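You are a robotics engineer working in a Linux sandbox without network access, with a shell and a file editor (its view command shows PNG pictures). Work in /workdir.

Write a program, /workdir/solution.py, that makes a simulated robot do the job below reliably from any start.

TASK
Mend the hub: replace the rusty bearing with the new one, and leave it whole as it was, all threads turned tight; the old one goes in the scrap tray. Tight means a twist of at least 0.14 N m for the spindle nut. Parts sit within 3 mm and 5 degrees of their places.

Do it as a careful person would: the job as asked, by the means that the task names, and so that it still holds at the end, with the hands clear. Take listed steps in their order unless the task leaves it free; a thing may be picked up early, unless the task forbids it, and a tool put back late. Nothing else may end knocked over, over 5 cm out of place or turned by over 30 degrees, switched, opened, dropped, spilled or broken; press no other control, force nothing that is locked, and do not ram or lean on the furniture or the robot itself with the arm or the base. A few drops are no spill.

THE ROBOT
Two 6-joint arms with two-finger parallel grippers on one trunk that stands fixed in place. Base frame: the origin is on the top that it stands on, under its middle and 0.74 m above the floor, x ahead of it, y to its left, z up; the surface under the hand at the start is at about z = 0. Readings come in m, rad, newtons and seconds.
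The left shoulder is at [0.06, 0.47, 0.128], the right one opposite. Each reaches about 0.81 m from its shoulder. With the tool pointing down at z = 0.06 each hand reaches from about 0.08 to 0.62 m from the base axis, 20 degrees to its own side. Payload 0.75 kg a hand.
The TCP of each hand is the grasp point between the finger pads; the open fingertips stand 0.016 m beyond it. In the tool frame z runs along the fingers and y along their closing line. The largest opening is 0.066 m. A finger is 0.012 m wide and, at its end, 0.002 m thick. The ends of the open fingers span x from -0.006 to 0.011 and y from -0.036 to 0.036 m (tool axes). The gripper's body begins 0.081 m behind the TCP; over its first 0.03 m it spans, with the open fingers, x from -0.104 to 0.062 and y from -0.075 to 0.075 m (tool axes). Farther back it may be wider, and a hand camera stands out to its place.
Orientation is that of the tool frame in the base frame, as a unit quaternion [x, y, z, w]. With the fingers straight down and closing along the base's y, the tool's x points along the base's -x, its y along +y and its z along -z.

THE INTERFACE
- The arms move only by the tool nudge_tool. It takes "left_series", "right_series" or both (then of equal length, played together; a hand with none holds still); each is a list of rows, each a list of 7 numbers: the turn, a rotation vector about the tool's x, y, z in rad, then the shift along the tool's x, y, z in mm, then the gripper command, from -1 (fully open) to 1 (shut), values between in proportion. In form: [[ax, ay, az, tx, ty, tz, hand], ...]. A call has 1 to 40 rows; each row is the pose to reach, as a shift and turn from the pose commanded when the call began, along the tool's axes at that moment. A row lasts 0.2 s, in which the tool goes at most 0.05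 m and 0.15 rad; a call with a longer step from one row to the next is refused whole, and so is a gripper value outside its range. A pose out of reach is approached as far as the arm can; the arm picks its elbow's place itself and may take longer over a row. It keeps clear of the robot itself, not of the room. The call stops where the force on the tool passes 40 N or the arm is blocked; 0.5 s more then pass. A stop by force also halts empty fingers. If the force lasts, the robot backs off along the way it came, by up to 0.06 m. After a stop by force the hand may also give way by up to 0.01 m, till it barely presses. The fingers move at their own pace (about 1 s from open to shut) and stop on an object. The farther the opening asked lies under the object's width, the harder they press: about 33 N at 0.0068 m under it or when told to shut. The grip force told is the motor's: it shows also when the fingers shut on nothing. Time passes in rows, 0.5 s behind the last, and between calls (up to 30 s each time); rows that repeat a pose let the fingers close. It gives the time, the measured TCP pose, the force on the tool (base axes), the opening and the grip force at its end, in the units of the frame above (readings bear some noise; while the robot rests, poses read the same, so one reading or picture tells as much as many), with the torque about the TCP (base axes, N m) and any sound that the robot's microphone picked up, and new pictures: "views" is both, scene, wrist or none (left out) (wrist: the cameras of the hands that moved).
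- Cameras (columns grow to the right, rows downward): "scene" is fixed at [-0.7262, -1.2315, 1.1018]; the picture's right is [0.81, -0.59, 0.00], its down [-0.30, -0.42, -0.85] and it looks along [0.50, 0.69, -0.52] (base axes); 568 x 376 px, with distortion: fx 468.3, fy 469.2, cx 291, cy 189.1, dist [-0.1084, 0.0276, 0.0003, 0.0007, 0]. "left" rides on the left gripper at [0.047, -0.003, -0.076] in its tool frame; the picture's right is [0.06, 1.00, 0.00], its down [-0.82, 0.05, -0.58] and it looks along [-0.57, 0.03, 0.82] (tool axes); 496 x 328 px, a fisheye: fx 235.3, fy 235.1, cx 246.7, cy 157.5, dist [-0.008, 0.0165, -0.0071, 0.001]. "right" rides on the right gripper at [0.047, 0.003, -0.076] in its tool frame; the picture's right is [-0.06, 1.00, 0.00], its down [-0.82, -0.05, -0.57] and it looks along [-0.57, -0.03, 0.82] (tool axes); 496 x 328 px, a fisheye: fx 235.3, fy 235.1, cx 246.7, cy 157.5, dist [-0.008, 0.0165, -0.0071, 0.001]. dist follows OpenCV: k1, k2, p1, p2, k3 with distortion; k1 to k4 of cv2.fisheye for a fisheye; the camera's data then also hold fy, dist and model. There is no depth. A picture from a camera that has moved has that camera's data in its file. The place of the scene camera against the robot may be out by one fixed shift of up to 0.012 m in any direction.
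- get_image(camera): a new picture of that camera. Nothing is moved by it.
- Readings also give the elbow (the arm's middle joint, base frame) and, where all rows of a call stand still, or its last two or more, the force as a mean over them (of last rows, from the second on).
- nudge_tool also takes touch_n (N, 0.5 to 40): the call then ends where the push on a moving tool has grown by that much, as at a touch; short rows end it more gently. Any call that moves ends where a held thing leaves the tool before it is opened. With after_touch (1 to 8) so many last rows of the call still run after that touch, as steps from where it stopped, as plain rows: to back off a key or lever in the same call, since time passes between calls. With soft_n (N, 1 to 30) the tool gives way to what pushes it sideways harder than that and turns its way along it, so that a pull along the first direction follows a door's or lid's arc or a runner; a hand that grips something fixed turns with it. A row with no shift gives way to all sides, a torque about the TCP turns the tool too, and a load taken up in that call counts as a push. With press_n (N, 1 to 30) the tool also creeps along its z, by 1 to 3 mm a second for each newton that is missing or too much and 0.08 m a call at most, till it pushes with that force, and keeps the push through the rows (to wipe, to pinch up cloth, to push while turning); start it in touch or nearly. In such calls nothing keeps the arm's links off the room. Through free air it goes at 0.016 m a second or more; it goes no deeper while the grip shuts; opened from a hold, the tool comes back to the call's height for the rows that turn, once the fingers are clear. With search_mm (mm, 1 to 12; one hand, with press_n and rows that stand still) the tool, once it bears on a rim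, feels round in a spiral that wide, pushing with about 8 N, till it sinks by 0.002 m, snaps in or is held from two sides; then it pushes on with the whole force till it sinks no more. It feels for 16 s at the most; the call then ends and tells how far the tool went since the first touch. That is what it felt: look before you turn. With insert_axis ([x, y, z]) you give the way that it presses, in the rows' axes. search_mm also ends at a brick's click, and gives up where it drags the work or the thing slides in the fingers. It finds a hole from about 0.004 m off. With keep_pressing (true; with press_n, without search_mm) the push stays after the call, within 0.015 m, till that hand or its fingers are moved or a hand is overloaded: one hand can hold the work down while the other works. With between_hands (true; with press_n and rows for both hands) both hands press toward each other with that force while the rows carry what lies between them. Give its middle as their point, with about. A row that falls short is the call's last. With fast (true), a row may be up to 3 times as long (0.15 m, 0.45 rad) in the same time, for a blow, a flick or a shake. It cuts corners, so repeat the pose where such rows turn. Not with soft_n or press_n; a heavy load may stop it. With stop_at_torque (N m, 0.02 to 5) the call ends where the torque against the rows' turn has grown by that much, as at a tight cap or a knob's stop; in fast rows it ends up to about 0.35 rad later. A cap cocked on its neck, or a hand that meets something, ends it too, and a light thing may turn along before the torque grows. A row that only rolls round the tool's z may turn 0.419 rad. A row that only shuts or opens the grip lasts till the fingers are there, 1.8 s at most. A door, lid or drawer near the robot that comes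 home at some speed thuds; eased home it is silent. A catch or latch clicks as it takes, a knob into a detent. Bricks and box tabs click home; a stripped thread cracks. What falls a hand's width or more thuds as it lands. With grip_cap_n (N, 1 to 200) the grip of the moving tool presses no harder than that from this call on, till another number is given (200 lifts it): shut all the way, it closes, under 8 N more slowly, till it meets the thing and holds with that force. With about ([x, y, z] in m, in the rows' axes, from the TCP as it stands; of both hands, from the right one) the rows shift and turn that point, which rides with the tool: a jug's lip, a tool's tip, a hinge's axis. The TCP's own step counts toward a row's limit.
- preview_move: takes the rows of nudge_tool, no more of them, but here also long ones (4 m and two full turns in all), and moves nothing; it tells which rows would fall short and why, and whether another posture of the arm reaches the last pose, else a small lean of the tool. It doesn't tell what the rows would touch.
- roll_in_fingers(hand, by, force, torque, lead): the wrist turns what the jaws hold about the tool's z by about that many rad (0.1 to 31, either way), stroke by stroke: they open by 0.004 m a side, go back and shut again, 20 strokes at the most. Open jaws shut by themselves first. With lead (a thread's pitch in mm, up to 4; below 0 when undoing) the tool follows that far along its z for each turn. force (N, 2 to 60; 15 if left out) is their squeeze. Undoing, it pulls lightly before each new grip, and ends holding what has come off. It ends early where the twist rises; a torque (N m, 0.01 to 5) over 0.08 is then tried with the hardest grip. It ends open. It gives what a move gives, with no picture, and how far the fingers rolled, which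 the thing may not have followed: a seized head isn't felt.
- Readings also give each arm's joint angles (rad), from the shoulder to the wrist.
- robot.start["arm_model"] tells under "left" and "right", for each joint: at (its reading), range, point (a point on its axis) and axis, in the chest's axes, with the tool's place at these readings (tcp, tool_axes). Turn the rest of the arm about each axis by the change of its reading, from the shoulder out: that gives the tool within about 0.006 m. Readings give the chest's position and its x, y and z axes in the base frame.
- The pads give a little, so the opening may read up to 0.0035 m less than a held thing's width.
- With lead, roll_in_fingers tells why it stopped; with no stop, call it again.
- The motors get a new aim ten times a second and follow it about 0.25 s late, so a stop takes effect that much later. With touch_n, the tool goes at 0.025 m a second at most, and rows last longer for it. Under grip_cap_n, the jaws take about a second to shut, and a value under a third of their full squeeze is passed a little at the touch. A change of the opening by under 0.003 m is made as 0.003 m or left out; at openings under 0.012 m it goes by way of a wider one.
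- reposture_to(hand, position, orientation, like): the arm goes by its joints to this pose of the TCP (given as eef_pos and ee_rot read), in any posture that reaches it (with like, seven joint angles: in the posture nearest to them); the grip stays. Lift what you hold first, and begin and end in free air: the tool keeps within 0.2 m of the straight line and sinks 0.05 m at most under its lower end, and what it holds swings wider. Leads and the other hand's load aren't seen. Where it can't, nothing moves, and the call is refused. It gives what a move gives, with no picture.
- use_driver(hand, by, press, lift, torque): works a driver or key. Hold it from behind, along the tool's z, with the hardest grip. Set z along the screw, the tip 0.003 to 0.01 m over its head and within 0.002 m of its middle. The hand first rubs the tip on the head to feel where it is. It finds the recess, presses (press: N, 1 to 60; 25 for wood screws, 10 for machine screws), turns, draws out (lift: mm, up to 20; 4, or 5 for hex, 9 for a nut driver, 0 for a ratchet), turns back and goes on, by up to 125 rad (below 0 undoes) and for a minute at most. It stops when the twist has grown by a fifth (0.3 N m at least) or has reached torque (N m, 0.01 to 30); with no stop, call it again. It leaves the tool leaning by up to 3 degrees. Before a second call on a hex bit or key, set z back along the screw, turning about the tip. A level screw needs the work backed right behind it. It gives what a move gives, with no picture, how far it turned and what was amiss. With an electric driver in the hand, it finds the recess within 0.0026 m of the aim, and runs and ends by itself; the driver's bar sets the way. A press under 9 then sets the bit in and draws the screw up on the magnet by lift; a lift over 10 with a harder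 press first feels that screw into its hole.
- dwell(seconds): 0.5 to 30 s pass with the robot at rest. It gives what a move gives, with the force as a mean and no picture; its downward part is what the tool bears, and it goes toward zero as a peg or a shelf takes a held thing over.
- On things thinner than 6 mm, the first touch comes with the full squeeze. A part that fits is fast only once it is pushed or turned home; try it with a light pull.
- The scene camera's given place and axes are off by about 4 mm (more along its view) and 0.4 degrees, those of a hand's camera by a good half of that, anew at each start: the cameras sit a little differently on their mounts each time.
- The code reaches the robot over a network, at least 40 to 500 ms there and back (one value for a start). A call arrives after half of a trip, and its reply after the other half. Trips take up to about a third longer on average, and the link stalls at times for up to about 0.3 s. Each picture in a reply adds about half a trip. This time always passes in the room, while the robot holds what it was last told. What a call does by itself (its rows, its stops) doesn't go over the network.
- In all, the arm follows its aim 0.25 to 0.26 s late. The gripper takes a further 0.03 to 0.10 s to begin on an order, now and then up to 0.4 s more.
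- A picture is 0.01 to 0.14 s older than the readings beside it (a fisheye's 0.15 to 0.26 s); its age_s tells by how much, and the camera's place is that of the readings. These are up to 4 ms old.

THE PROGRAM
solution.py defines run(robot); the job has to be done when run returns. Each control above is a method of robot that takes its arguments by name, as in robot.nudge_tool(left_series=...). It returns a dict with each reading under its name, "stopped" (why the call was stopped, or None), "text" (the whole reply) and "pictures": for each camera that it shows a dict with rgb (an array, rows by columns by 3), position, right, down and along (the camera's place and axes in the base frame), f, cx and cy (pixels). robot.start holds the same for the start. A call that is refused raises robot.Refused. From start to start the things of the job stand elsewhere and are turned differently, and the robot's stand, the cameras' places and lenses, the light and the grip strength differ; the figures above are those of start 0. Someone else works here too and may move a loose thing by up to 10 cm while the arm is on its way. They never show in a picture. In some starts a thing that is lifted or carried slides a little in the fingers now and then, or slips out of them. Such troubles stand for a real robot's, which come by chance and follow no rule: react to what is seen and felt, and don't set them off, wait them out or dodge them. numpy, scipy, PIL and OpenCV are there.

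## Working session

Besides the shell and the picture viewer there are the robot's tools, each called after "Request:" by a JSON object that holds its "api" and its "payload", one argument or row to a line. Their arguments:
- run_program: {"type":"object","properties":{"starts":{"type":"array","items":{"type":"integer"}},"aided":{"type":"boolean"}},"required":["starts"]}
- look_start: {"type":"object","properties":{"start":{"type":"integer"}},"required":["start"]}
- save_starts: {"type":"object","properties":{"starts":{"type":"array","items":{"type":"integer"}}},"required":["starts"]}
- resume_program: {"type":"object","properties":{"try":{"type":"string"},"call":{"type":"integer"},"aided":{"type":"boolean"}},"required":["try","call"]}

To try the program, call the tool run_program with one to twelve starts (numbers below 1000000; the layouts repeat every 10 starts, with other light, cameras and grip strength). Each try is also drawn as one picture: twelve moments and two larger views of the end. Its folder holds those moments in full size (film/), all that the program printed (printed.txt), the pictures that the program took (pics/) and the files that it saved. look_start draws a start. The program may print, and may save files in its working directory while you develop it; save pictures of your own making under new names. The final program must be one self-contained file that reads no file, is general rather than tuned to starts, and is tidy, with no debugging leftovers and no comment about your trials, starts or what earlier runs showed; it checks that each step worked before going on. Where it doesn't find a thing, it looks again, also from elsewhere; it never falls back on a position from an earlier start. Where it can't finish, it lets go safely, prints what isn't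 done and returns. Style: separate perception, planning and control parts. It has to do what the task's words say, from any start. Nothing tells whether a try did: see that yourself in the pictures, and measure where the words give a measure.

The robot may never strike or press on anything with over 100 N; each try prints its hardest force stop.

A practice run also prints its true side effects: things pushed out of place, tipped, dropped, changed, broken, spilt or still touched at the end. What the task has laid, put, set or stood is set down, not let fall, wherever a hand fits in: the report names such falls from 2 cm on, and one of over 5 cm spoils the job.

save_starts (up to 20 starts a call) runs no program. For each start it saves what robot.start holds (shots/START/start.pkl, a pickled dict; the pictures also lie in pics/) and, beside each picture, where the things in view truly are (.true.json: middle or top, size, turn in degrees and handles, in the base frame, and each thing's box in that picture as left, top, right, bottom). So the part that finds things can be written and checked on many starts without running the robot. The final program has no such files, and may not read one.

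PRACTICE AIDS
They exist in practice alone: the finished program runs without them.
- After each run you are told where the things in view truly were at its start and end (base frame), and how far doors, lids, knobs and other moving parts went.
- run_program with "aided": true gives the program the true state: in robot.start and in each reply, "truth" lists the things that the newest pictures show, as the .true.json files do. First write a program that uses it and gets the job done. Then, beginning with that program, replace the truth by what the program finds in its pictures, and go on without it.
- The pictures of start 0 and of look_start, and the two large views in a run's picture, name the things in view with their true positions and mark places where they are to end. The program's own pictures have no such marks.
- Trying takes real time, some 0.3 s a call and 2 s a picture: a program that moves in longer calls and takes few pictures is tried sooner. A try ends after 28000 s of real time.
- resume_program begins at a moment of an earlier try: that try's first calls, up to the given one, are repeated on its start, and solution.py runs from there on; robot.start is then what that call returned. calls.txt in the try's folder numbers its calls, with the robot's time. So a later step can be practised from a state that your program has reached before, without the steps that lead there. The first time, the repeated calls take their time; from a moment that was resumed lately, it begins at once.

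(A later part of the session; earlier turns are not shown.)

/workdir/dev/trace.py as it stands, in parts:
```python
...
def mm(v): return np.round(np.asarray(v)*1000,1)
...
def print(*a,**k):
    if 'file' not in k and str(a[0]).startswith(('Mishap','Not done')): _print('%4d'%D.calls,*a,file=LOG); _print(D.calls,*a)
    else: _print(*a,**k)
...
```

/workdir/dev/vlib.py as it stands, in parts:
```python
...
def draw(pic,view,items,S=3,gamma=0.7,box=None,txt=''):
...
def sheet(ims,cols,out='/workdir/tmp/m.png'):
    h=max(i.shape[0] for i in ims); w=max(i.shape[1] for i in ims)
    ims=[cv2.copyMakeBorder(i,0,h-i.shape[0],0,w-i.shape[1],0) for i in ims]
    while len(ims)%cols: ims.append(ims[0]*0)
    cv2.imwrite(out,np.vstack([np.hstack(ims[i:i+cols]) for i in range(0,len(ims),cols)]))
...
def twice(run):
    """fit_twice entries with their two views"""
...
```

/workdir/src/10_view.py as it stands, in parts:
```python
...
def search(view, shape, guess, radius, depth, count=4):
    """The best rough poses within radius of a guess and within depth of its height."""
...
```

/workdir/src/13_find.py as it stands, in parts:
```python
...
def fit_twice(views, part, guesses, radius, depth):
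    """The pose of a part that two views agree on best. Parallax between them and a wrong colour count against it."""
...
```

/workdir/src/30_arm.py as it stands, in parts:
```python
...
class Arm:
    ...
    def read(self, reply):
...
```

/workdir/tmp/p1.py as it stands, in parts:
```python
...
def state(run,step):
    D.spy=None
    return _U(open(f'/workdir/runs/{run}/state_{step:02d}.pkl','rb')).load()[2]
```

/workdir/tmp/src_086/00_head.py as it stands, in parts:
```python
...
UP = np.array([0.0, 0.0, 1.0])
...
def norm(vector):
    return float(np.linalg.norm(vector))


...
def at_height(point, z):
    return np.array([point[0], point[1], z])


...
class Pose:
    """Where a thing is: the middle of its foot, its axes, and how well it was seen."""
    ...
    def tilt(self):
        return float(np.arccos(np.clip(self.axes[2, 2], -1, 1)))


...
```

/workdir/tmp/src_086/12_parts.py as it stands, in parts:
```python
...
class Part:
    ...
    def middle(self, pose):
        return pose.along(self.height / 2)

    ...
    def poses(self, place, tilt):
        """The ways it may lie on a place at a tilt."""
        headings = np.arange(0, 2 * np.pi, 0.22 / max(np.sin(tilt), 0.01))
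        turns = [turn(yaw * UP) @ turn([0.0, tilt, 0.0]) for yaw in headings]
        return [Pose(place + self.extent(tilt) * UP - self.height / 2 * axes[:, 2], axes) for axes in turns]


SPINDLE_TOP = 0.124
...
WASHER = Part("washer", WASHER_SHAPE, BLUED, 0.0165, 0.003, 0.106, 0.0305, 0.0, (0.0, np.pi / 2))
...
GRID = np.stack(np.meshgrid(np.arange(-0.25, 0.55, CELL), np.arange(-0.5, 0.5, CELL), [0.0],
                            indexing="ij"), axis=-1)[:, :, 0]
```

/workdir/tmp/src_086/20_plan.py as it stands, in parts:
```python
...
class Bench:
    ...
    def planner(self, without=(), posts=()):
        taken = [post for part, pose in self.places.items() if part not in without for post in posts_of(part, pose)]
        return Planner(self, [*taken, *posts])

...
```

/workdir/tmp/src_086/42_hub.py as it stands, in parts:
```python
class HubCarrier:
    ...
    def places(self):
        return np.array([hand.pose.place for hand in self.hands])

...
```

```bash
cd /workdir && sed -n 330,395p runs/086_start79/trace.txt | cut -c1-180 | grep -v "settle\|~ fit pic"; ls runs/086_start79/film | tr '\n' ' '
```

```text
 362       .. l [138.1  43.4  64.6] off[ 0.2 -0.2 -1.6] F[-0. -1. -8.] Tz0.03 w0.0434
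 363       .. l [138.3  43.7  68.3] off[ 0.4  0.1 -1.9] F[-1. -1. -9.] Tz0.02 w0.0434
 364       .. l [138.1  43.6  72.1] off[ 0.2  0.  -2.1] F[-1. -1. -8.] Tz-0.01 w0.0434
 365       .. l [138.1  44.5  76.6] off[ 0.2  0.9 -1.6] F[-1.  0. -9.] Tz0.02 w0.0434
 366     > gauge
 367      W bearing spacer [0.204, 0.166, 0.014] tilt 0 yaw -90.0 was [0.14, 0.05, 0.148] -89.0
 367      W rusty bearing [0.14, 0.051, 0.142] tilt 0 yaw -92.0 was [0.14, 0.05, 0.053] -92.0
 367      ~ fit_held pic 367 P([138.2  45.2 133.1] tilt 0.2 yaw -0 s0.59) usty bearing d[-1.8 -5.8 -0.9] t0 y-92.0
 367   > see_tray left
 369    !! None heard: thud
   SAB 372 rusty bearing left hand [ 54.7 112.7 174.6] ->
 372 Mishap: the left arm was stopped on its way: SAB.
 372  > recover rusty bearing
 374   > locate rusty bearing
 374    > survey
 384    < survey (   )
 384    ~ find_upright pic 384 P([ 133.5 -245.6    0. ] tilt 0.0 yaw -0 s0.66) 
 384    > find_changes (   ) rusty bearing arr
 384    < find_changes ([90.0, 285.0, 0.0] [95.0, 235.0, 0.0] [215.0, 190.0, 0.0] [200.0, 285.0, 0.0])
 384    > examine rusty bearing (P([ 90. 285.   0.] tilt 0.0 yaw 0 s0.00)) 0.02 0.012
 384    > examine rusty bearing (P([ 95. 235.   0.] tilt 0.0 yaw 0 s0.00)) 0.02 0.012
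 384    > examine rusty bearing (P([215. 190.   0.] tilt 0.0 yaw 0 s0.00)) 0.02 0.012
 394     ~ fit_twice pic 394 P([220.1 177.1  -1.8] tilt 0.1 yaw -0 s-0.28) aring spacer d[16.1 11.1 -1.8] t0 y-90.0
 394    < examine P([220.1 177.1  -1.8] tilt 0.1 yaw -0 s-0.28)
 394    > examine rusty bearing (P([200. 285.   0.] tilt 0.0 yaw 0 s0.00)) 0.02 0.012
 394    > examine rusty bearing (P([ 133.5 -245.6    0. ] tilt 0.0 yaw 0 s0.00)) 0.02 0.012
 406     ~ fit_twice pic 406 P([ 155.9 -235.6   -5.6] tilt 0.9 yaw 0 s0.39) new bearing d[-2.1  2.4 -5.6] t0 y-88.0
 406    < examine P([0. 0. 0.] tilt 0.0 yaw 0 s0.00)
 406    > examine rusty bearing (P([ 89.1 274.5   0. ] tilt 0.0 yaw 0 s0.00)) 0.02 0.012
 406    > examine rusty bearing (P([138.1  45.9  55. ] tilt 0.0 yaw 0 s0.00) P([138.1  45.9  65. ] til 0.01 0.005
 418     ~ fit_twice pic 418 P([126.9  44.1 112.9] tilt 23.1 yaw 101 s0.21) 
 418    < examine P([126.9  44.1 112.9] tilt 23.1 yaw 101 s0.21)
 418    > feel_seat left rusty bearing
 424     . jaws n1  l [137.9  43.4  66.3] off[-0.7 -0.1 -0.7] F[-0. -2.  8.] Tz-0.04 w0.0258
 425     . jaws n1  l [140.   43.8  66.1] off[ 1.4  0.3 -0.9] F[1. 4. 1.] Tz0.00 w0.0658
 426    < feel_seat P([138.1  45.9  45. ] tilt 0.0 yaw 0 s0.00)
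 426    > examine rusty bearing (P([195.9 -99.9  32. ] tilt 0.0 yaw 0 s0.00)) 0.02 0.012
 438     ~ fit_twice pic 438 P([ 185.5 -115.    29.6] tilt 0.1 yaw 0 s-0.22) 
 438    < examine P([ 185.5 -115.    29.6] tilt 0.1 yaw 0 s-0.22)
 438    > examine rusty bearing (P([150.  -53.8  32. ] tilt 0.0 yaw 0 s0.00)) 0.02 0.012
 450     ~ fit_twice pic 450 P([132.1 -56.8  32. ] tilt 0.1 yaw 0 s-0.14) 
 450    < examine P([132.1 -56.8  32. ] tilt 0.1 yaw 0 s-0.14)
 450    > examine rusty bearing (P([103.9 -99.6  32. ] tilt 0.0 yaw 0 s0.00)) 0.02 0.012
 457     W red grease cap [0.094, 0.28, 0.018] tilt 0 yaw 160.0 was [0.095, 0.24, 0.018] 161.0
 462     ~ fit_twice pic 462 P([ 106.9 -107.    30.4] tilt 0.2 yaw 0 s-0.14) 
 462    < examine P([ 106.9 -107.    30.4] tilt 0.2 yaw 0 s-0.14)
 462    > examine rusty bearing (P([ 149.7 -145.8   32. ] tilt 0.0 yaw 0 s0.00)) 0.02 0.012
 472     ~ fit_twice pic 472 P([ 167.2 -141.8   31.2] tilt 0.2 yaw 0 s-0.19) 
 472    < examine P([ 167.2 -141.8   31.2] tilt 0.2 yaw 0 s-0.19)
 472 Mishap: the rusty bearing is not to be seen.
00_0s.png 01_49s.png 02_100s.png 03_168s.png 04_262s.png 05_400s.png 06_646s.png 07_759s.png 08_945s.png 09_1166s.png 10_1437s.png 11_1713s.png 
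```

View /workdir/runs/086_start79/film.png

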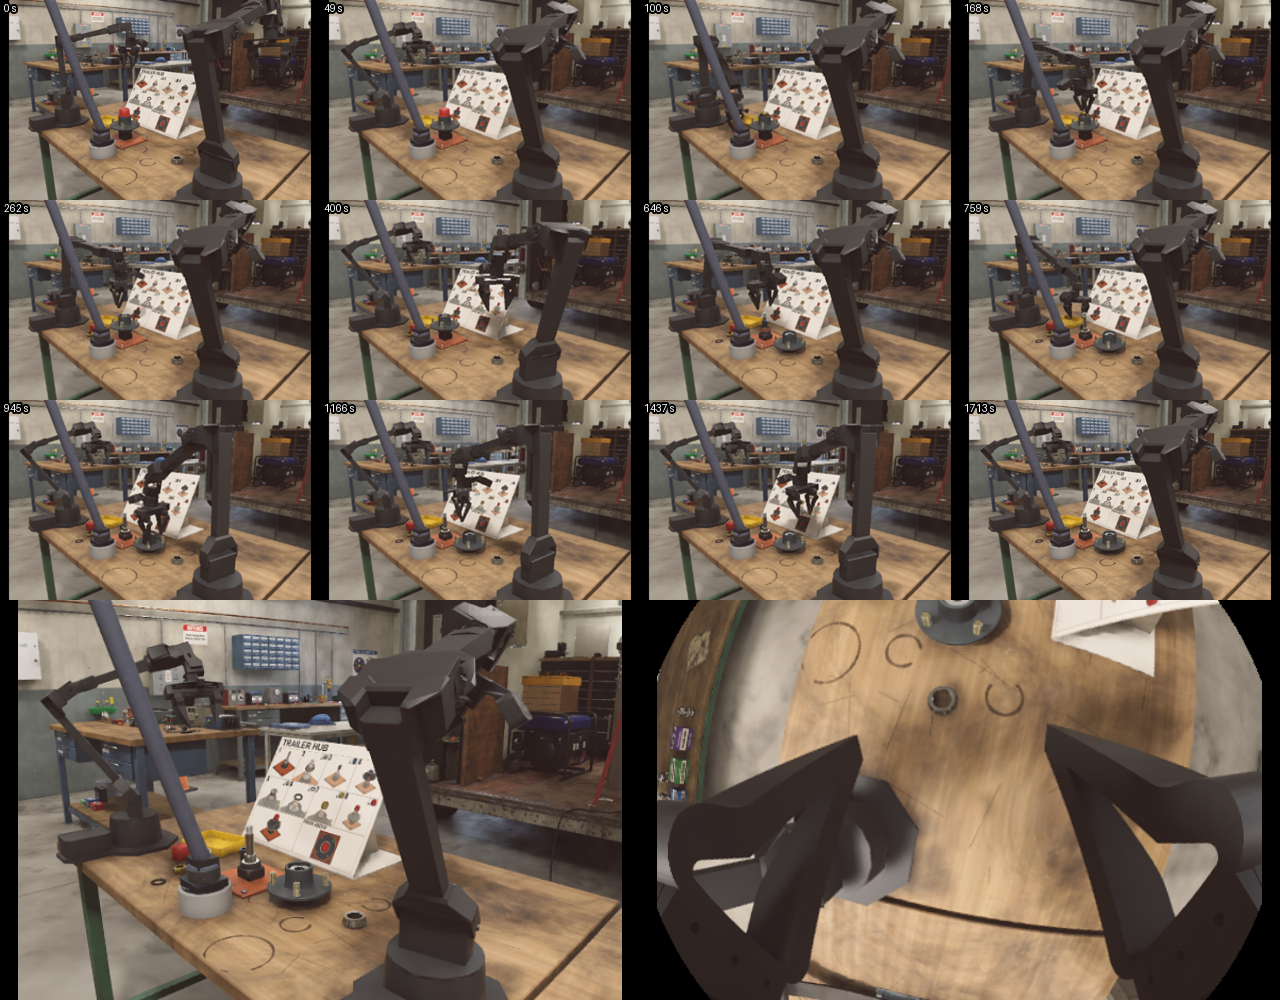

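```bash
cd /workdir && cat tmp/p1.py; ls runs/086_start79/pics | grep png | sed -n 20,45p | tr '\n' ' '; grep -n "W \(rusty\|red\|scrap\|spindle\)" runs/086_start79/trace.txt | cut -c1-150
```

```text
import sys,io,pickle,glob
for f in sorted(glob.glob('/workdir/src/*.py')): exec(open(f).read())
exec(open('/workdir/dev/trace.py').read())
def state(run,step):
    D.spy=None
    return _U(open(f'/workdir/runs/{run}/state_{step:02d}.pkl','rb')).load()[2]
185_left.png 187_left.png 190_right.png 192_right.png 198_left.png 203_left.png 209_left.png 214_left.png 220_left.png 225_left.png 233_right.png 238_right.png 246_left.png 252_left.png 272_left.png 290_left.png 292_left.png 294_right.png 296_right.png 300_left.png 305_right.png 307_left.png 309_right.png 330_left.png 331_right.png 349_left.png 46:  44      W red grease cap [0.14, 0.05, 0.152] tilt 0 yaw -90.0 was [0.14, 0.05, 0.125] -90.0
64:  61     W red grease cap [0.08, 0.181, 0.018] tilt 0 yaw 126.0 was [0.14, 0.05, 0.152] -90.0
143: 135      W spindle nut [0.14, 0.05, 0.147] tilt 0 yaw -89.0 was [0.14, 0.05, 0.118] -90.0
148: 140     W spindle nut [0.048, 0.196, 0.008] tilt 0 yaw 135.0 was [0.14, 0.05, 0.147] -89.0
149: 140     W red grease cap [0.095, 0.24, 0.018] tilt 0 yaw 161.0 was [0.08, 0.181, 0.018] 126.0
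207: 231      W spindle washer [0.14, 0.05, 0.135] tilt 0 yaw -91.0 was [0.14, 0.05, 0.108] -90.0
223: 249    W spindle washer [-0.015, 0.175, 0.002] tilt 0 yaw -146.0 was [0.14, 0.05, 0.135] -91.0
336: 367      W rusty bearing [0.14, 0.051, 0.142] tilt 0 yaw -92.0 was [0.14, 0.05, 0.053] -92.0
386: 457     W red grease cap [0.094, 0.28, 0.018] tilt 0 yaw 160.0 was [0.095, 0.24, 0.018] 161.0
```

```bash
cd /workdir && ls runs/086_start79/pics | grep png | sort -n | awk -F_ '$1>375 && $1<450' | tr '\n' ' '; cat > tmp/t5.py <<'E'
exec(open('tmp/p1.py').read())
j=state('086_start79',12); b=j.bench
print({p.name:mm(q.place) for p,q in b.places.items()}, mm(b.tray.place))
P=b.planner(); im=np.zeros(GRID.shape[:2]+(3,),np.uint8)
for k,d in enumerate(P.distances): im[d<0]=(30+25*k,)*3
im[b.free&(im[...,0]==0)]=(0,90,0)
im=cv2.resize(im[::-1,::-1],None,fx=2,fy=2,interpolation=0)
fs=sorted((f for f in glob.glob('runs/086_start79/pics/*.png')),key=lambda f:int(f.split('/')[-1].split('_')[0]))
fs=[f for f in fs if 405<int(f.split('/')[-1].split('_')[0])<450][:3]; print(fs)
ims=[cv2.imread(f) for f in fs]; ims=[cv2.resize(i,(496,328)) for i in ims+[im]]
cv2.imwrite('tmp/m.png',np.vstack([np.hstack(ims[:2]),np.hstack(ims[2:])]))
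E
python3 tmp/t5.py
```

```text
376_left.png 378_left.png 389_left.png 416_left.png 422_scene.png 428_left.png 430_left.png 432_right.png 434_right.png 440_left.png 445_left.png {'hub': array([149.9, -99.8,   0. ]), 'rusty bearing': array([138.1,  45.9,  45. ]), 'outer bearing': array([149.9, -99.8,  50. ]), 'new bearing': array([ 161.4, -241.1,    0. ]), 'cap': array([ 72.2, 169.4,   0.1]), 'nut': array([ 42.3, 192.8,   1. ]), 'washer': array([-19.1, 170.2,   0.4]), 'spacer': array([203.2, 161. ,  -1.7])} [187.5 287.5   0. ]
['runs/086_start79/pics/416_left.png', 'runs/086_start79/pics/422_scene.png', 'runs/086_start79/pics/428_left.png']
```

View /workdir/tmp/m.png

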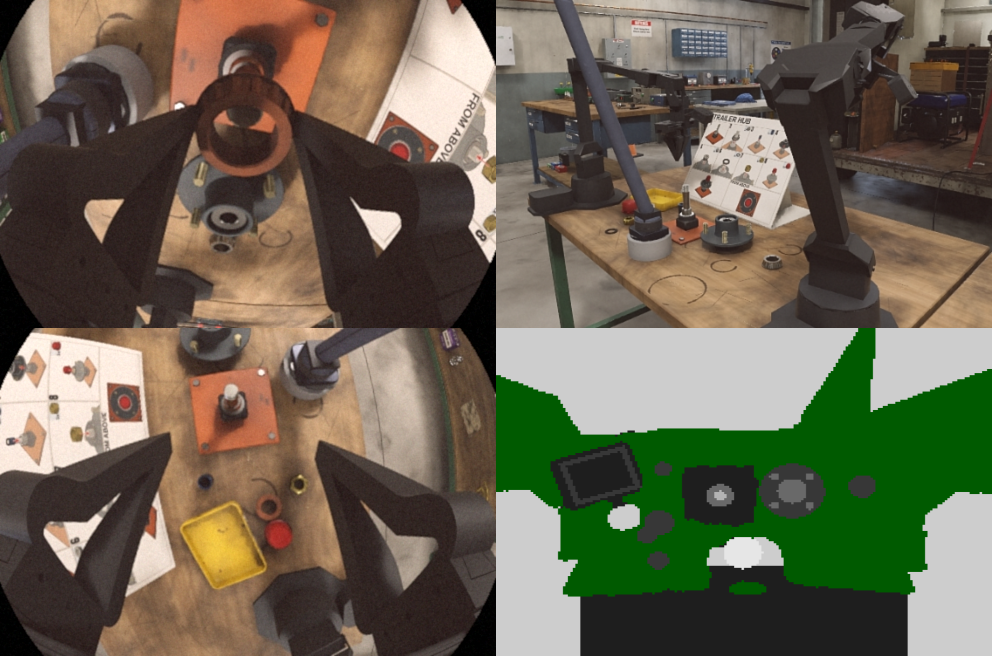

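```bash
cd /workdir && python3 - <<'E'
import glob,re,collections,numpy as np
C=collections.Counter(); seen=set()
for f in sorted(glob.glob('runs/*/trace.txt')):
    L=open(f).read().split('\n'); step=None
    for l in L:
        if l.startswith('=== step'): step=int(l.split()[2])
        m=re.search(r'W (hub leaflet|scrap tray|new bearing) (\[.*?\]) tilt.*was (\[.*?\])',l)
        if m:
            d=np.linalg.norm(np.subtract(eval(m[2]),eval(m[3]))[:2])
            if d>0.02 and (m[1]!='new bearing' or (step not in (2,8,13,14) and eval(m[2])[2]<.01 and eval(m[3])[2]<.01)):
                k=(f.split('start')[1].split('/')[0],m[1],step)
                if k not in seen: seen.add(k); print(f.split('/')[1],m[1],'step',step,round(d,3))
E
```

```text
053_start10 hub leaflet step 18 0.036
053_start15 hub leaflet step 9 0.035
054_start5 new bearing step 9 0.028
071_start6 hub leaflet step 15 0.059
083_start63 new bearing step 11 0.069
083_start68 new bearing step 11 0.075
```

```bash
cd /workdir && sed -n 598,660p runs/086_start74/trace.txt | cut -c1-190 | grep -v "~ fit pic\|  \.\. "; cat > tmp/t6.py <<'E'
exec(open('dev/vlib.py').read())
ims=[]
for e,vs,part,gs in twice('runs/086_start74'):
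    if part is WASHER and len(ims)<6:
        p=Pose(**e['pose']); 
        for v in vs: ims.append(draw(v.pic,v,[(part.shape,p)],S=3,box=110,txt='%.2f %s'%(p.score,e['truth'] and (e['truth']['centre'],e['truth']['tilt']))))
sheet(ims,3)
E
python3 tmp/t6.py
```

```text
   SAB 629 washer left hand [ -0.6   5.  153.7] -> ([2.0, 1.0, 119.0], 48)
 629 Mishap: the left arm was stopped: SAB.
 629  > recover washer
 632   > locate washer
 632    > examine washer (P([139.4  52.7 106. ] tilt 0.0 yaw 0 s0.00) P([139.1  52.7 109. ] til 0.01 0.005
 636     . settle n1  l [132.4  30.9 192.4] off[ 0.3 -1.   1.4] F[  3. -14.   3.] Tz-0.02 w0.0661
 641     . settle n1  l [146.6  74.  187.7] off[-0.   0.6 -3.3] F[-2. 10. -3.] Tz-0.07 w0.0661
 642     ~ fit_twice pic 642 P([140.4  53.9 117.3] tilt 45.4 yaw 74 s0.39) indle washer d[-0.6 -0.1 -0.2] t48 y-133.0
 642    < examine P([140.4  53.9 117.3] tilt 45.4 yaw 74 s0.39)
 642    > see_seat left washer
 646     . settle n1  l [140.3  48.6 159.1] off[ 0.5 -1.6 -0.9] F[-1.  4.  0.] Tz0.03 w0.0661
 647    < see_seat P([140.8  54.1 105.9] tilt 0.1 yaw 0 s0.40)
 647  > mount washer
 647   > fetch washer
 647    > take washer
 647     > reach_seat washer
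 652      . settle n5  l [140.1  50.5 134.6] off[ 0.1  0.5 -0. ] F[ 1. -2.  5.] Tz-0.03 w0.0361
 657      . lower n5 True l [141.4  49.7 123.4] off[ 1.4 -0.3  3.8] F[ 2. -5. 18.] Tz-0.08 w0.0353
 658     < reach_seat P([139.4  52.7 106. ] tilt 0.0 yaw 0 s0.00)
 659     . jaws n1  l [141.4  49.7 123.4] off[0. 0. 0.] F[ 1. -4. -2.] Tz0.03 w0.0202
 659 Mishap: the fingers do not find the washer.
 659  > recover washer
 661   . jaws n1  l [141.2  49.3 123. ] off[-0.2 -0.4 -0.4] F[ 2. -5.  3.] Tz-0.01 w0.0263
 663   > locate washer
 663    > examine washer (P([139.4  52.7 106. ] tilt 0.0 yaw 0 s0.00) P([139.1  52.7 109. ] til 0.01 0.005
 667     . settle n1  l [132.   31.1 194. ] off[-0.1 -0.8  3. ] F[  3. -11.   1.] Tz0.04 w0.0661
 668     W spindle washer [0.145, 0.062, 0.122] tilt 82 yaw 167.0 was [0.141, 0.054, 0.119] -133.0
 672     . settle n1  l [147.3  74.6 190.9] off[ 0.7  1.2 -0.1] F[  3. -10.   2.] Tz0.00 w0.0661
 673     ~ fit_twice pic 673 P([145.2  62.3 117. ] tilt 45.9 yaw 33 s0.23) indle washer d[ 0.2  0.3 -3.5] t82 y167.0
 673    < examine P([145.2  62.3 117. ] tilt 45.9 yaw 33 s0.23)
 673    > see_seat left washer
 677     . settle n1  l [140.2  48.2 162.4] off[ 0.4 -2.   2.4] F[-0.  2. -7.] Tz-0.06 w0.0661
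 678    < see_seat P([136.4  53.3 105.9] tilt 0.0 yaw 0 s0.15)
 678    > see_studs
 679     . settle n1  l [138.5  52.2 179.9] off[-1.3  2.  -1.1] F[ 0.  2. -7.] Tz-0.04 w0.0661
 680     ~ fit_hub pic 680 P([140.5  52.7  40. ] tilt 0.3 yaw 35 s0.58) our-stud hub d[-0.5  2.7 -0. ] t0 y-97.0
 680    > survey
 690    < survey (   )
 690    ~ find_upright pic 690 P([ 17.9 293.    0. ] tilt 0.0 yaw 0 s0.32) 
 690    > find_changes (   ) washer arr
 690    < find_changes ()
 690    > examine washer (P([ 17.9 293.    0. ] tilt 0.0 yaw 0 s0.00)) 0.02 0.012
 694     . settle n1  l [ -2.3 287.6  66.7] off[1.6 3.6 0.1] F[ 0. -3.  5.] Tz-0.03 w0.0661
 699     . settle n1  l [ 43.4 285.8  66. ] off[ 3.3  0.5 -0.6] F[-0. -3.  5.] Tz0.08 w0.0661
 700     ~ fit_twice pic 700 P([ 38.7 299.5   0.4] tilt 0.0 yaw -0 s-0.77) 
 700    < examine P([ 38.7 299.5   0.4] tilt 0.0 yaw -0 s-0.77)
 700    > examine washer (P([308.2 228.7   0. ] tilt 0.0 yaw 0 s0.00)) 0.02 0.012
 700    > examine washer (P([-57.2 115.1   0. ] tilt 0.0 yaw 0 s0.00)) 0.02 0.012
 704     . settle n1  l [-58.2 137.4  66.8] off[ 0.1 -1.3  0.2] F[-3. -3.  5.] Tz0.21 w0.0661
 710     . settle n2  l [-70.8  97.3  64.9] off[ 1.3  0.4 -1.7] F[-2. -3.  4.] Tz0.18 w0.0661
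```

View /workdir/tmp/m.png

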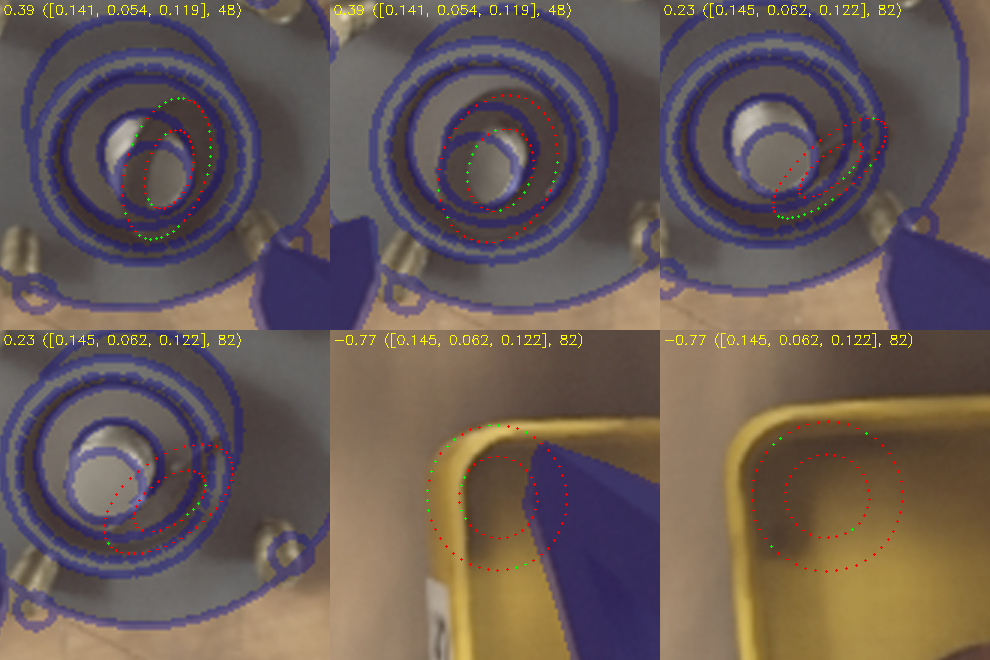

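```bash
cd /workdir && cat > tmp/t7.py <<'E'
exec(open('dev/vlib.py').read())
import time
for run in ('086_start74',):
  for e,vs,part,gs in twice('runs/'+run):
    if part is WASHER and len(gs)>50:
        axis=at_height(gs[0].place,0)
        more=[p for z in np.arange(part.seat,SPINDLE_TOP+.006,.01) for t in np.arange(0,1.6,.2) for p in part.poses(axis+z*UP,t)]
        t0=time.time(); p=fit_twice(vs,part,more,.01,.005)
        print(len(gs),len(more),round(time.time()-t0),e['truth']['centre'],e['truth']['tilt'],'old %.2f'%e['pose']['score'],part.middle(p),np.degrees(p.tilt).round(),round(p.score,2))
E
python3 tmp/t7.py
```

```text
171 414 10 [0.141, 0.054, 0.119] 48 old 0.39 [0.1407 0.055  0.1184] 45.0 0.3
171 414 9 [0.145, 0.062, 0.122] 82 old 0.23 [0.1418 0.0607 0.1314] 81.0 0.27
171 414 9 [0.145, 0.062, 0.122] 82 old 0.21 [0.144  0.0646 0.1213] 80.0 0.24
171 414 9 [0.145, 0.062, 0.122] 82 old 0.18 [0.1377 0.0589 0.1413] 80.0 0.22
```

```bash
cd /workdir && cat src/42_hub.py; for r in runs/058* runs/060* runs/063* runs/071* runs/080* runs/083*; do f=$r/trace.txt; [ -f $f ] && echo "$(basename $r) $(grep -c Mishap $f) $(grep -h '=== \(finished\|TROUBLE\|CRASH\)' $f | cut -c1-40) :: $(grep -h Mishap $f | sed 's/.*Mishap: //' | cut -c1-48 | uniq | head -3 | tr '\n' '|')"; done | awk '$2>0'
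```

```text
class HubCarrier:
    """Both hands on opposite studs of the hub, which is too heavy for one."""

    def __init__(self, hands, bench):
        self.hands, self.bench = hands, bench
        self.seen = self.homes = self.grips = None
        self.closed = []

    def places(self):
        return np.array([hand.pose.place for hand in self.hands])

    def foot(self):
        return (self.places() - self.grips).mean(axis=0)

    def holding(self):
        return [hand for hand in self.closed if abs(hand.opening - HUB.width) < 0.004]

    def check_hold(self):
        if self.holding() != self.hands:
            raise Trouble("a stud of the hub is not in the fingers")

    def sight(self, hand, guess, angle, close):
        """Bring a hand high or close over its stud, and look at the hub."""
        above, opening, radius, spin = (0.03, STUD_OPENING, 0.005, 0.12) if close else (0.075, FULL_OPENING, 0.02, 0.8)
        hand.set_jaws(opening)
        hand.settle(stud_grasp(hand, guess, angle).shifted(above * UP), 0.002)
        hub = fit_hub(hand.look(), guess, radius, 0.003 + 0.4 * radius, spin=spin)
        if hub.score < SEEN:
            raise Trouble("the hub is not where it was")
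        return hand.levelled(hub) if hub.tilt < 0.04 else hub

    def approach(self):
        """Bring the hands over opposite studs; gives the poses in which to grip them."""
        left, right = self.hands
        stand_by(left, right)
        hub = self.sight(left, self.bench.places[HUB], self.bench.hub_plan.angle, False)
        angle = stud_near(hub, self.bench.hub_plan.angle)
        rough = {left: hub, right: self.sight(right, steadied(hub), angle, False)}
        self.seen = {hand: self.sight(hand, rough[hand], angle, True) for hand in self.hands}
        return [stud_grasp(hand, self.seen[hand], angle) for hand in self.hands]

    def grip(self):
        """Take the studs at their roots. Where the hands were over the spindle is kept for putting the hub back."""
        goals = self.approach()
        for hand, goal in zip(self.hands, goals):
            hand.settle(goal.shifted(0.004 * UP), 0.001, 0.01)
            hand.jaws(HUB.width + 0.006)
            hand.lower(goal.place[2] - 0.012, 0.003)
            hand.ease()
        self.closed = self.hands
        for hand in self.hands:
            hand.jaws(0.0)
            hand.anchor()
        middles = np.array([at_height((goals[0].place + goals[1].place) / 2, goal.place[2]) for goal in goals])
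        if self.bench.threaded(HUB):
            self.homes = middles - at_height(self.bench.axis, self.bench.places[HUB].place[2])
        self.grips = self.homes + self.places() - middles
        self.check_hold()

    def gauge(self):
        """Look how far the studs have slid in the fingers, and allow for it; True if the hub still hangs well."""
        foot, scores, deep = self.foot(), [], True
        for hand, grip in zip(self.hands, self.grips):
            hub = fit_hub(hand.look(), replace(self.seen[hand], place=foot), 0.008, 0.012, 0.15, spin=0.15)
            pad = hub.local(Pose(hand.pose.apply(PAD))).place[2]
            scores.append(hub.score)
            if hub.score > SEEN and pad > HUB.grip + 0.002:
                grip[2] = pad - (hand.pose.axes @ PAD)[2]
                deep &= pad < STUD_TOP - 0.007
        return deep and max(scores) > 0.7 * SEEN

    def move(self, *stages, step=0.008):
        """Lead both hands through their places, without pulling the hub between them."""
        for _ in range(3):
            gaps = np.array(stages) - self.places()
            line = unit(at_height(self.places()[0] - self.places()[1], 0.0))
            gaps -= ((gaps[:, 0] - gaps[:, 1]) @ line)[:, None, None] * np.outer([0.5, -0.5], line)
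            goals = [{hand: hand.aim.shifted(gap) for hand, gap in zip(self.hands, pair)} for pair in gaps]
            arrived = lead_through(goals, step)
            self.check_hold()
            if arrived:
                return
            passed = np.linalg.norm(np.array(stages) - self.places(), axis=(1, 2)).argmin()
            stages, step = stages[passed:], step / 2
        raise Trouble("the hands were stopped with the hub")

    def carry(self, *feet, step=0.008):
        self.move(*(self.grips + foot for foot in feet), step=step)

    def way_to(self, spot):
        """The hub's foot from high over the spindle to low over a spot on the bench."""
        axis, away = self.bench.axis, at_height(spot, 0.0) - self.bench.axis
        return [axis + HUB_HIGH * UP, axis + min(0.09, norm(away)) * unit(away) + HUB_HIGH * UP,
                axis + away + HUB_LOW * UP]

    def lift(self, *rises):
        """Raise the hub where it stands, and make sure of the hold before it goes any farther."""
        start = self.places()
        for rise in rises:
            self.move(start + rise * UP)
        if not self.gauge():
            raise Trouble("the hub has slid in the fingers")

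    def put_down(self, depth):
        """Lower the hub till it is borne."""
        borne = lower_together(self.hands, depth, 0.004)
        lead_together({hand: hand.aim.shifted(-0.004 * UP) for hand in self.hands}, 0.004)
        self.check_hold()
        return borne

    def release(self, hands):
        self.closed = []
        ease_together(hands)
        for hand in hands:
            hand.jaws(STUD_OPENING)
        for hand in hands:
            hand.move(hand.pose.shifted(0.06 * UP), 0.01)

    def set_down(self, way):
        """Carry the hub along a way that ends over its waiting place, and stand it there."""
        bench, spot = self.bench, self.bench.hub_plan.spot
        self.carry(*way, spot + 0.03 * UP, step=0.012)
        self.carry(spot + 0.02 * UP)
        if not self.put_down(0.06) or self.foot()[2] > 0.012:
            bench.bad_spots.append(spot)
            bench.hub_plan = bench.hub_parking(self.hands, angles=[bench.hub_plan.angle])
            raise Trouble("the hub does not come to stand")
        bench.set_hub(at_height(self.foot(), 0.0))
        self.release(self.hands)

    def to_bench(self):
        """Lift the hub off the spindle and stand it on its waiting place."""
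        self.grip()
        self.lift(0.01, 0.025, 0.055)
        self.set_down(self.way_to(self.bench.hub_plan.spot))

    def thread_outer(self):
        """Circle the hub on its way down, so that the outer bearing in it finds the spindle's tip."""
        axis, top = self.bench.axis, SPINDLE_TOP - (OUTER.seat - HUB.seat) + 0.002
        circles = [axis + 0.003 * heading(k * np.pi / 3) + (top - 0.0007 * k) * UP for k in range(17)]
        self.carry(*circles, at_height(axis, circles[-1][2]), step=0.0016)
        self.carry(at_height(axis, circles[-1][2] - 0.004))

    def to_spindle(self):
        """Carry the hub from the bench over the spindle, and let it down to its seat."""
        bench = self.bench
        self.grip()
        self.lift(0.012, 0.025)
        self.carry(*self.way_to(bench.places[HUB].place)[::-1], step=0.012)
        for height in (SPINDLE_TOP + 0.008, 0.1):
            self.carry(bench.axis + height * UP)
        self.gauge()
        for height in (0.095, 0.085, 0.079):
            self.carry(bench.axis + height * UP)
        self.thread_outer()
        for k in range(5):
            self.put_down(self.foot()[2] - HUB.seat + 0.03)
            if self.foot()[2] < HUB.seat + 0.005:
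                bench.set_hub(bench.seat(HUB).place)
                self.release(self.hands)
                return
            for _ in range(2):
                self.carry(at_height(bench.axis + 0.003 * heading(k * np.pi / 2), self.foot()[2] + 0.006))
        raise Trouble("the hub does not go down")

    def let_down(self):
        """Lower the hub with whichever hands still have it, and let go. High in the air, both first take it aside."""
        bench, holding = self.bench, self.holding()
        if not holding:
            return
        foot = np.mean([hand.pose.place - self.grips[self.hands.index(hand)] for hand in holding], axis=0)
        on_spindle = apart(foot, bench.axis) < 0.012 and foot[2] < SPINDLE_TOP
        if len(holding) == 1:
            holding[0].partner.clear()
        elif not on_spindle and (foot[2] > 0.04 or apart(foot, bench.places[HUB].place) > 0.02):
            rest = self.way_to(bench.hub_plan.spot)[1 + (apart(foot, bench.axis) > 0.07):]
            self.set_down([at_height(foot, max(foot[2], rest[0][2])), *rest])
            return
        bench.set_hub(bench.seat(HUB).place if on_spindle else at_height(foot, 0.0))
        for hand in holding:
            hand.anchor()
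        for _ in range(2):
            if self.holding():
                lower_together(holding, holding[0].pose.place[2] - 0.03, 0.004)
        self.release(holding)
058_start24 1 === finished 828 :: the outer bearing is not in its place.|
058_start27 2 === finished 771 :: the left arm was stopped on its way: stopped in |
058_start28 1 === finished 783 :: the new bearing is not where it was.|
058_start30 3 === finished 803 :: the rusty bearing slipped from the fingers.|the outer bearing is not in its place.|the left arm was stopped on its way: stopped in |
058_start32 3 === finished 921 :: the outer bearing is not in its place.|the washer is not where it was.|the cap does not snap in.|
063_start44 1 === finished 826 :: the outer bearing is not in its place.|
063_start46 4 === finished 991 :: the new bearing is not where it was.|a stud of the hub is not in the fingers.|the hub has slid in the fingers.|
063_start47 8 === TROUBLE 17 1246 no more tries :: the left arm was stopped: stopped in row 6 (left|the washer is not to be seen.|the washer slipped from the fingers.|
063_start48 1 === finished 801 :: a stud of the hub is not in the fingers.|
063_start51 1 === finished 812 :: the cap does not snap in.|
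063_start52 1 === finished 821 :: the fingers do not find the washer.|
071_start1 8 === TROUBLE 14 1359 no more tries :: the spacer is not to be seen.|
071_start3 1 === finished 775 :: the washer is not where it was.|
071_start4 1 === finished 1034 :: the spacer is not to be seen.|
071_start6 8 === TROUBLE 15 879 no more tries :: a stud of the hub is not in the fingers.|the hub is not to be seen.|
071_start7 1 === finished 799 :: the hub does not go down.|
071_start8 8 === TROUBLE 15 862 no more tries :: a stud of the hub is not in the fingers.|the hub is not to be seen.|
071_start9 3 === finished 813 :: the nut slipped from the fingers.|
080_start54 3 === finished 1169 :: the nut slipped from the fingers.|the outer bearing is not in its place.|the outer bearing is not to be seen.|
080_start57 1 === finished 777 :: the spacer is not where it was.|
080_start58 1 === finished 968 :: the left arm was stopped on its way: stopped in |
080_start60 1 === finished 764 :: the outer bearing is not in its place.|
080_start61 8 === TROUBLE 18 1315 no more tries :: the nut is not where it was.|the nut is not to be seen.|
083_start63 8 === TROUBLE 11 930 no more tries :: the left arm was stopped on its way: stopped in |the spacer is not where it was.|the spacer is not to be seen.|
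083_start64 1 === finished 781 :: the outer bearing is not in its place.|
083_start65 1 === finished 808 :: the new bearing is not where it was.|
083_start66 1 === finished 825 :: the right arm was stopped on its way: stopped in|
083_start68 16 === TROUBLE 13 2367 no more tries :: the right arm was stopped on its way: stopped in|the left arm was stopped on its way: stopped in |the spacer is not to be seen.|
083_start69 1 === finished 913 :: the new bearing is not where it was.|
083_start70 1 === finished 766 :: the spacer is not where it was.|
083_start71 1 === finished 967 :: a stud of the hub is not in the fingers.|
```

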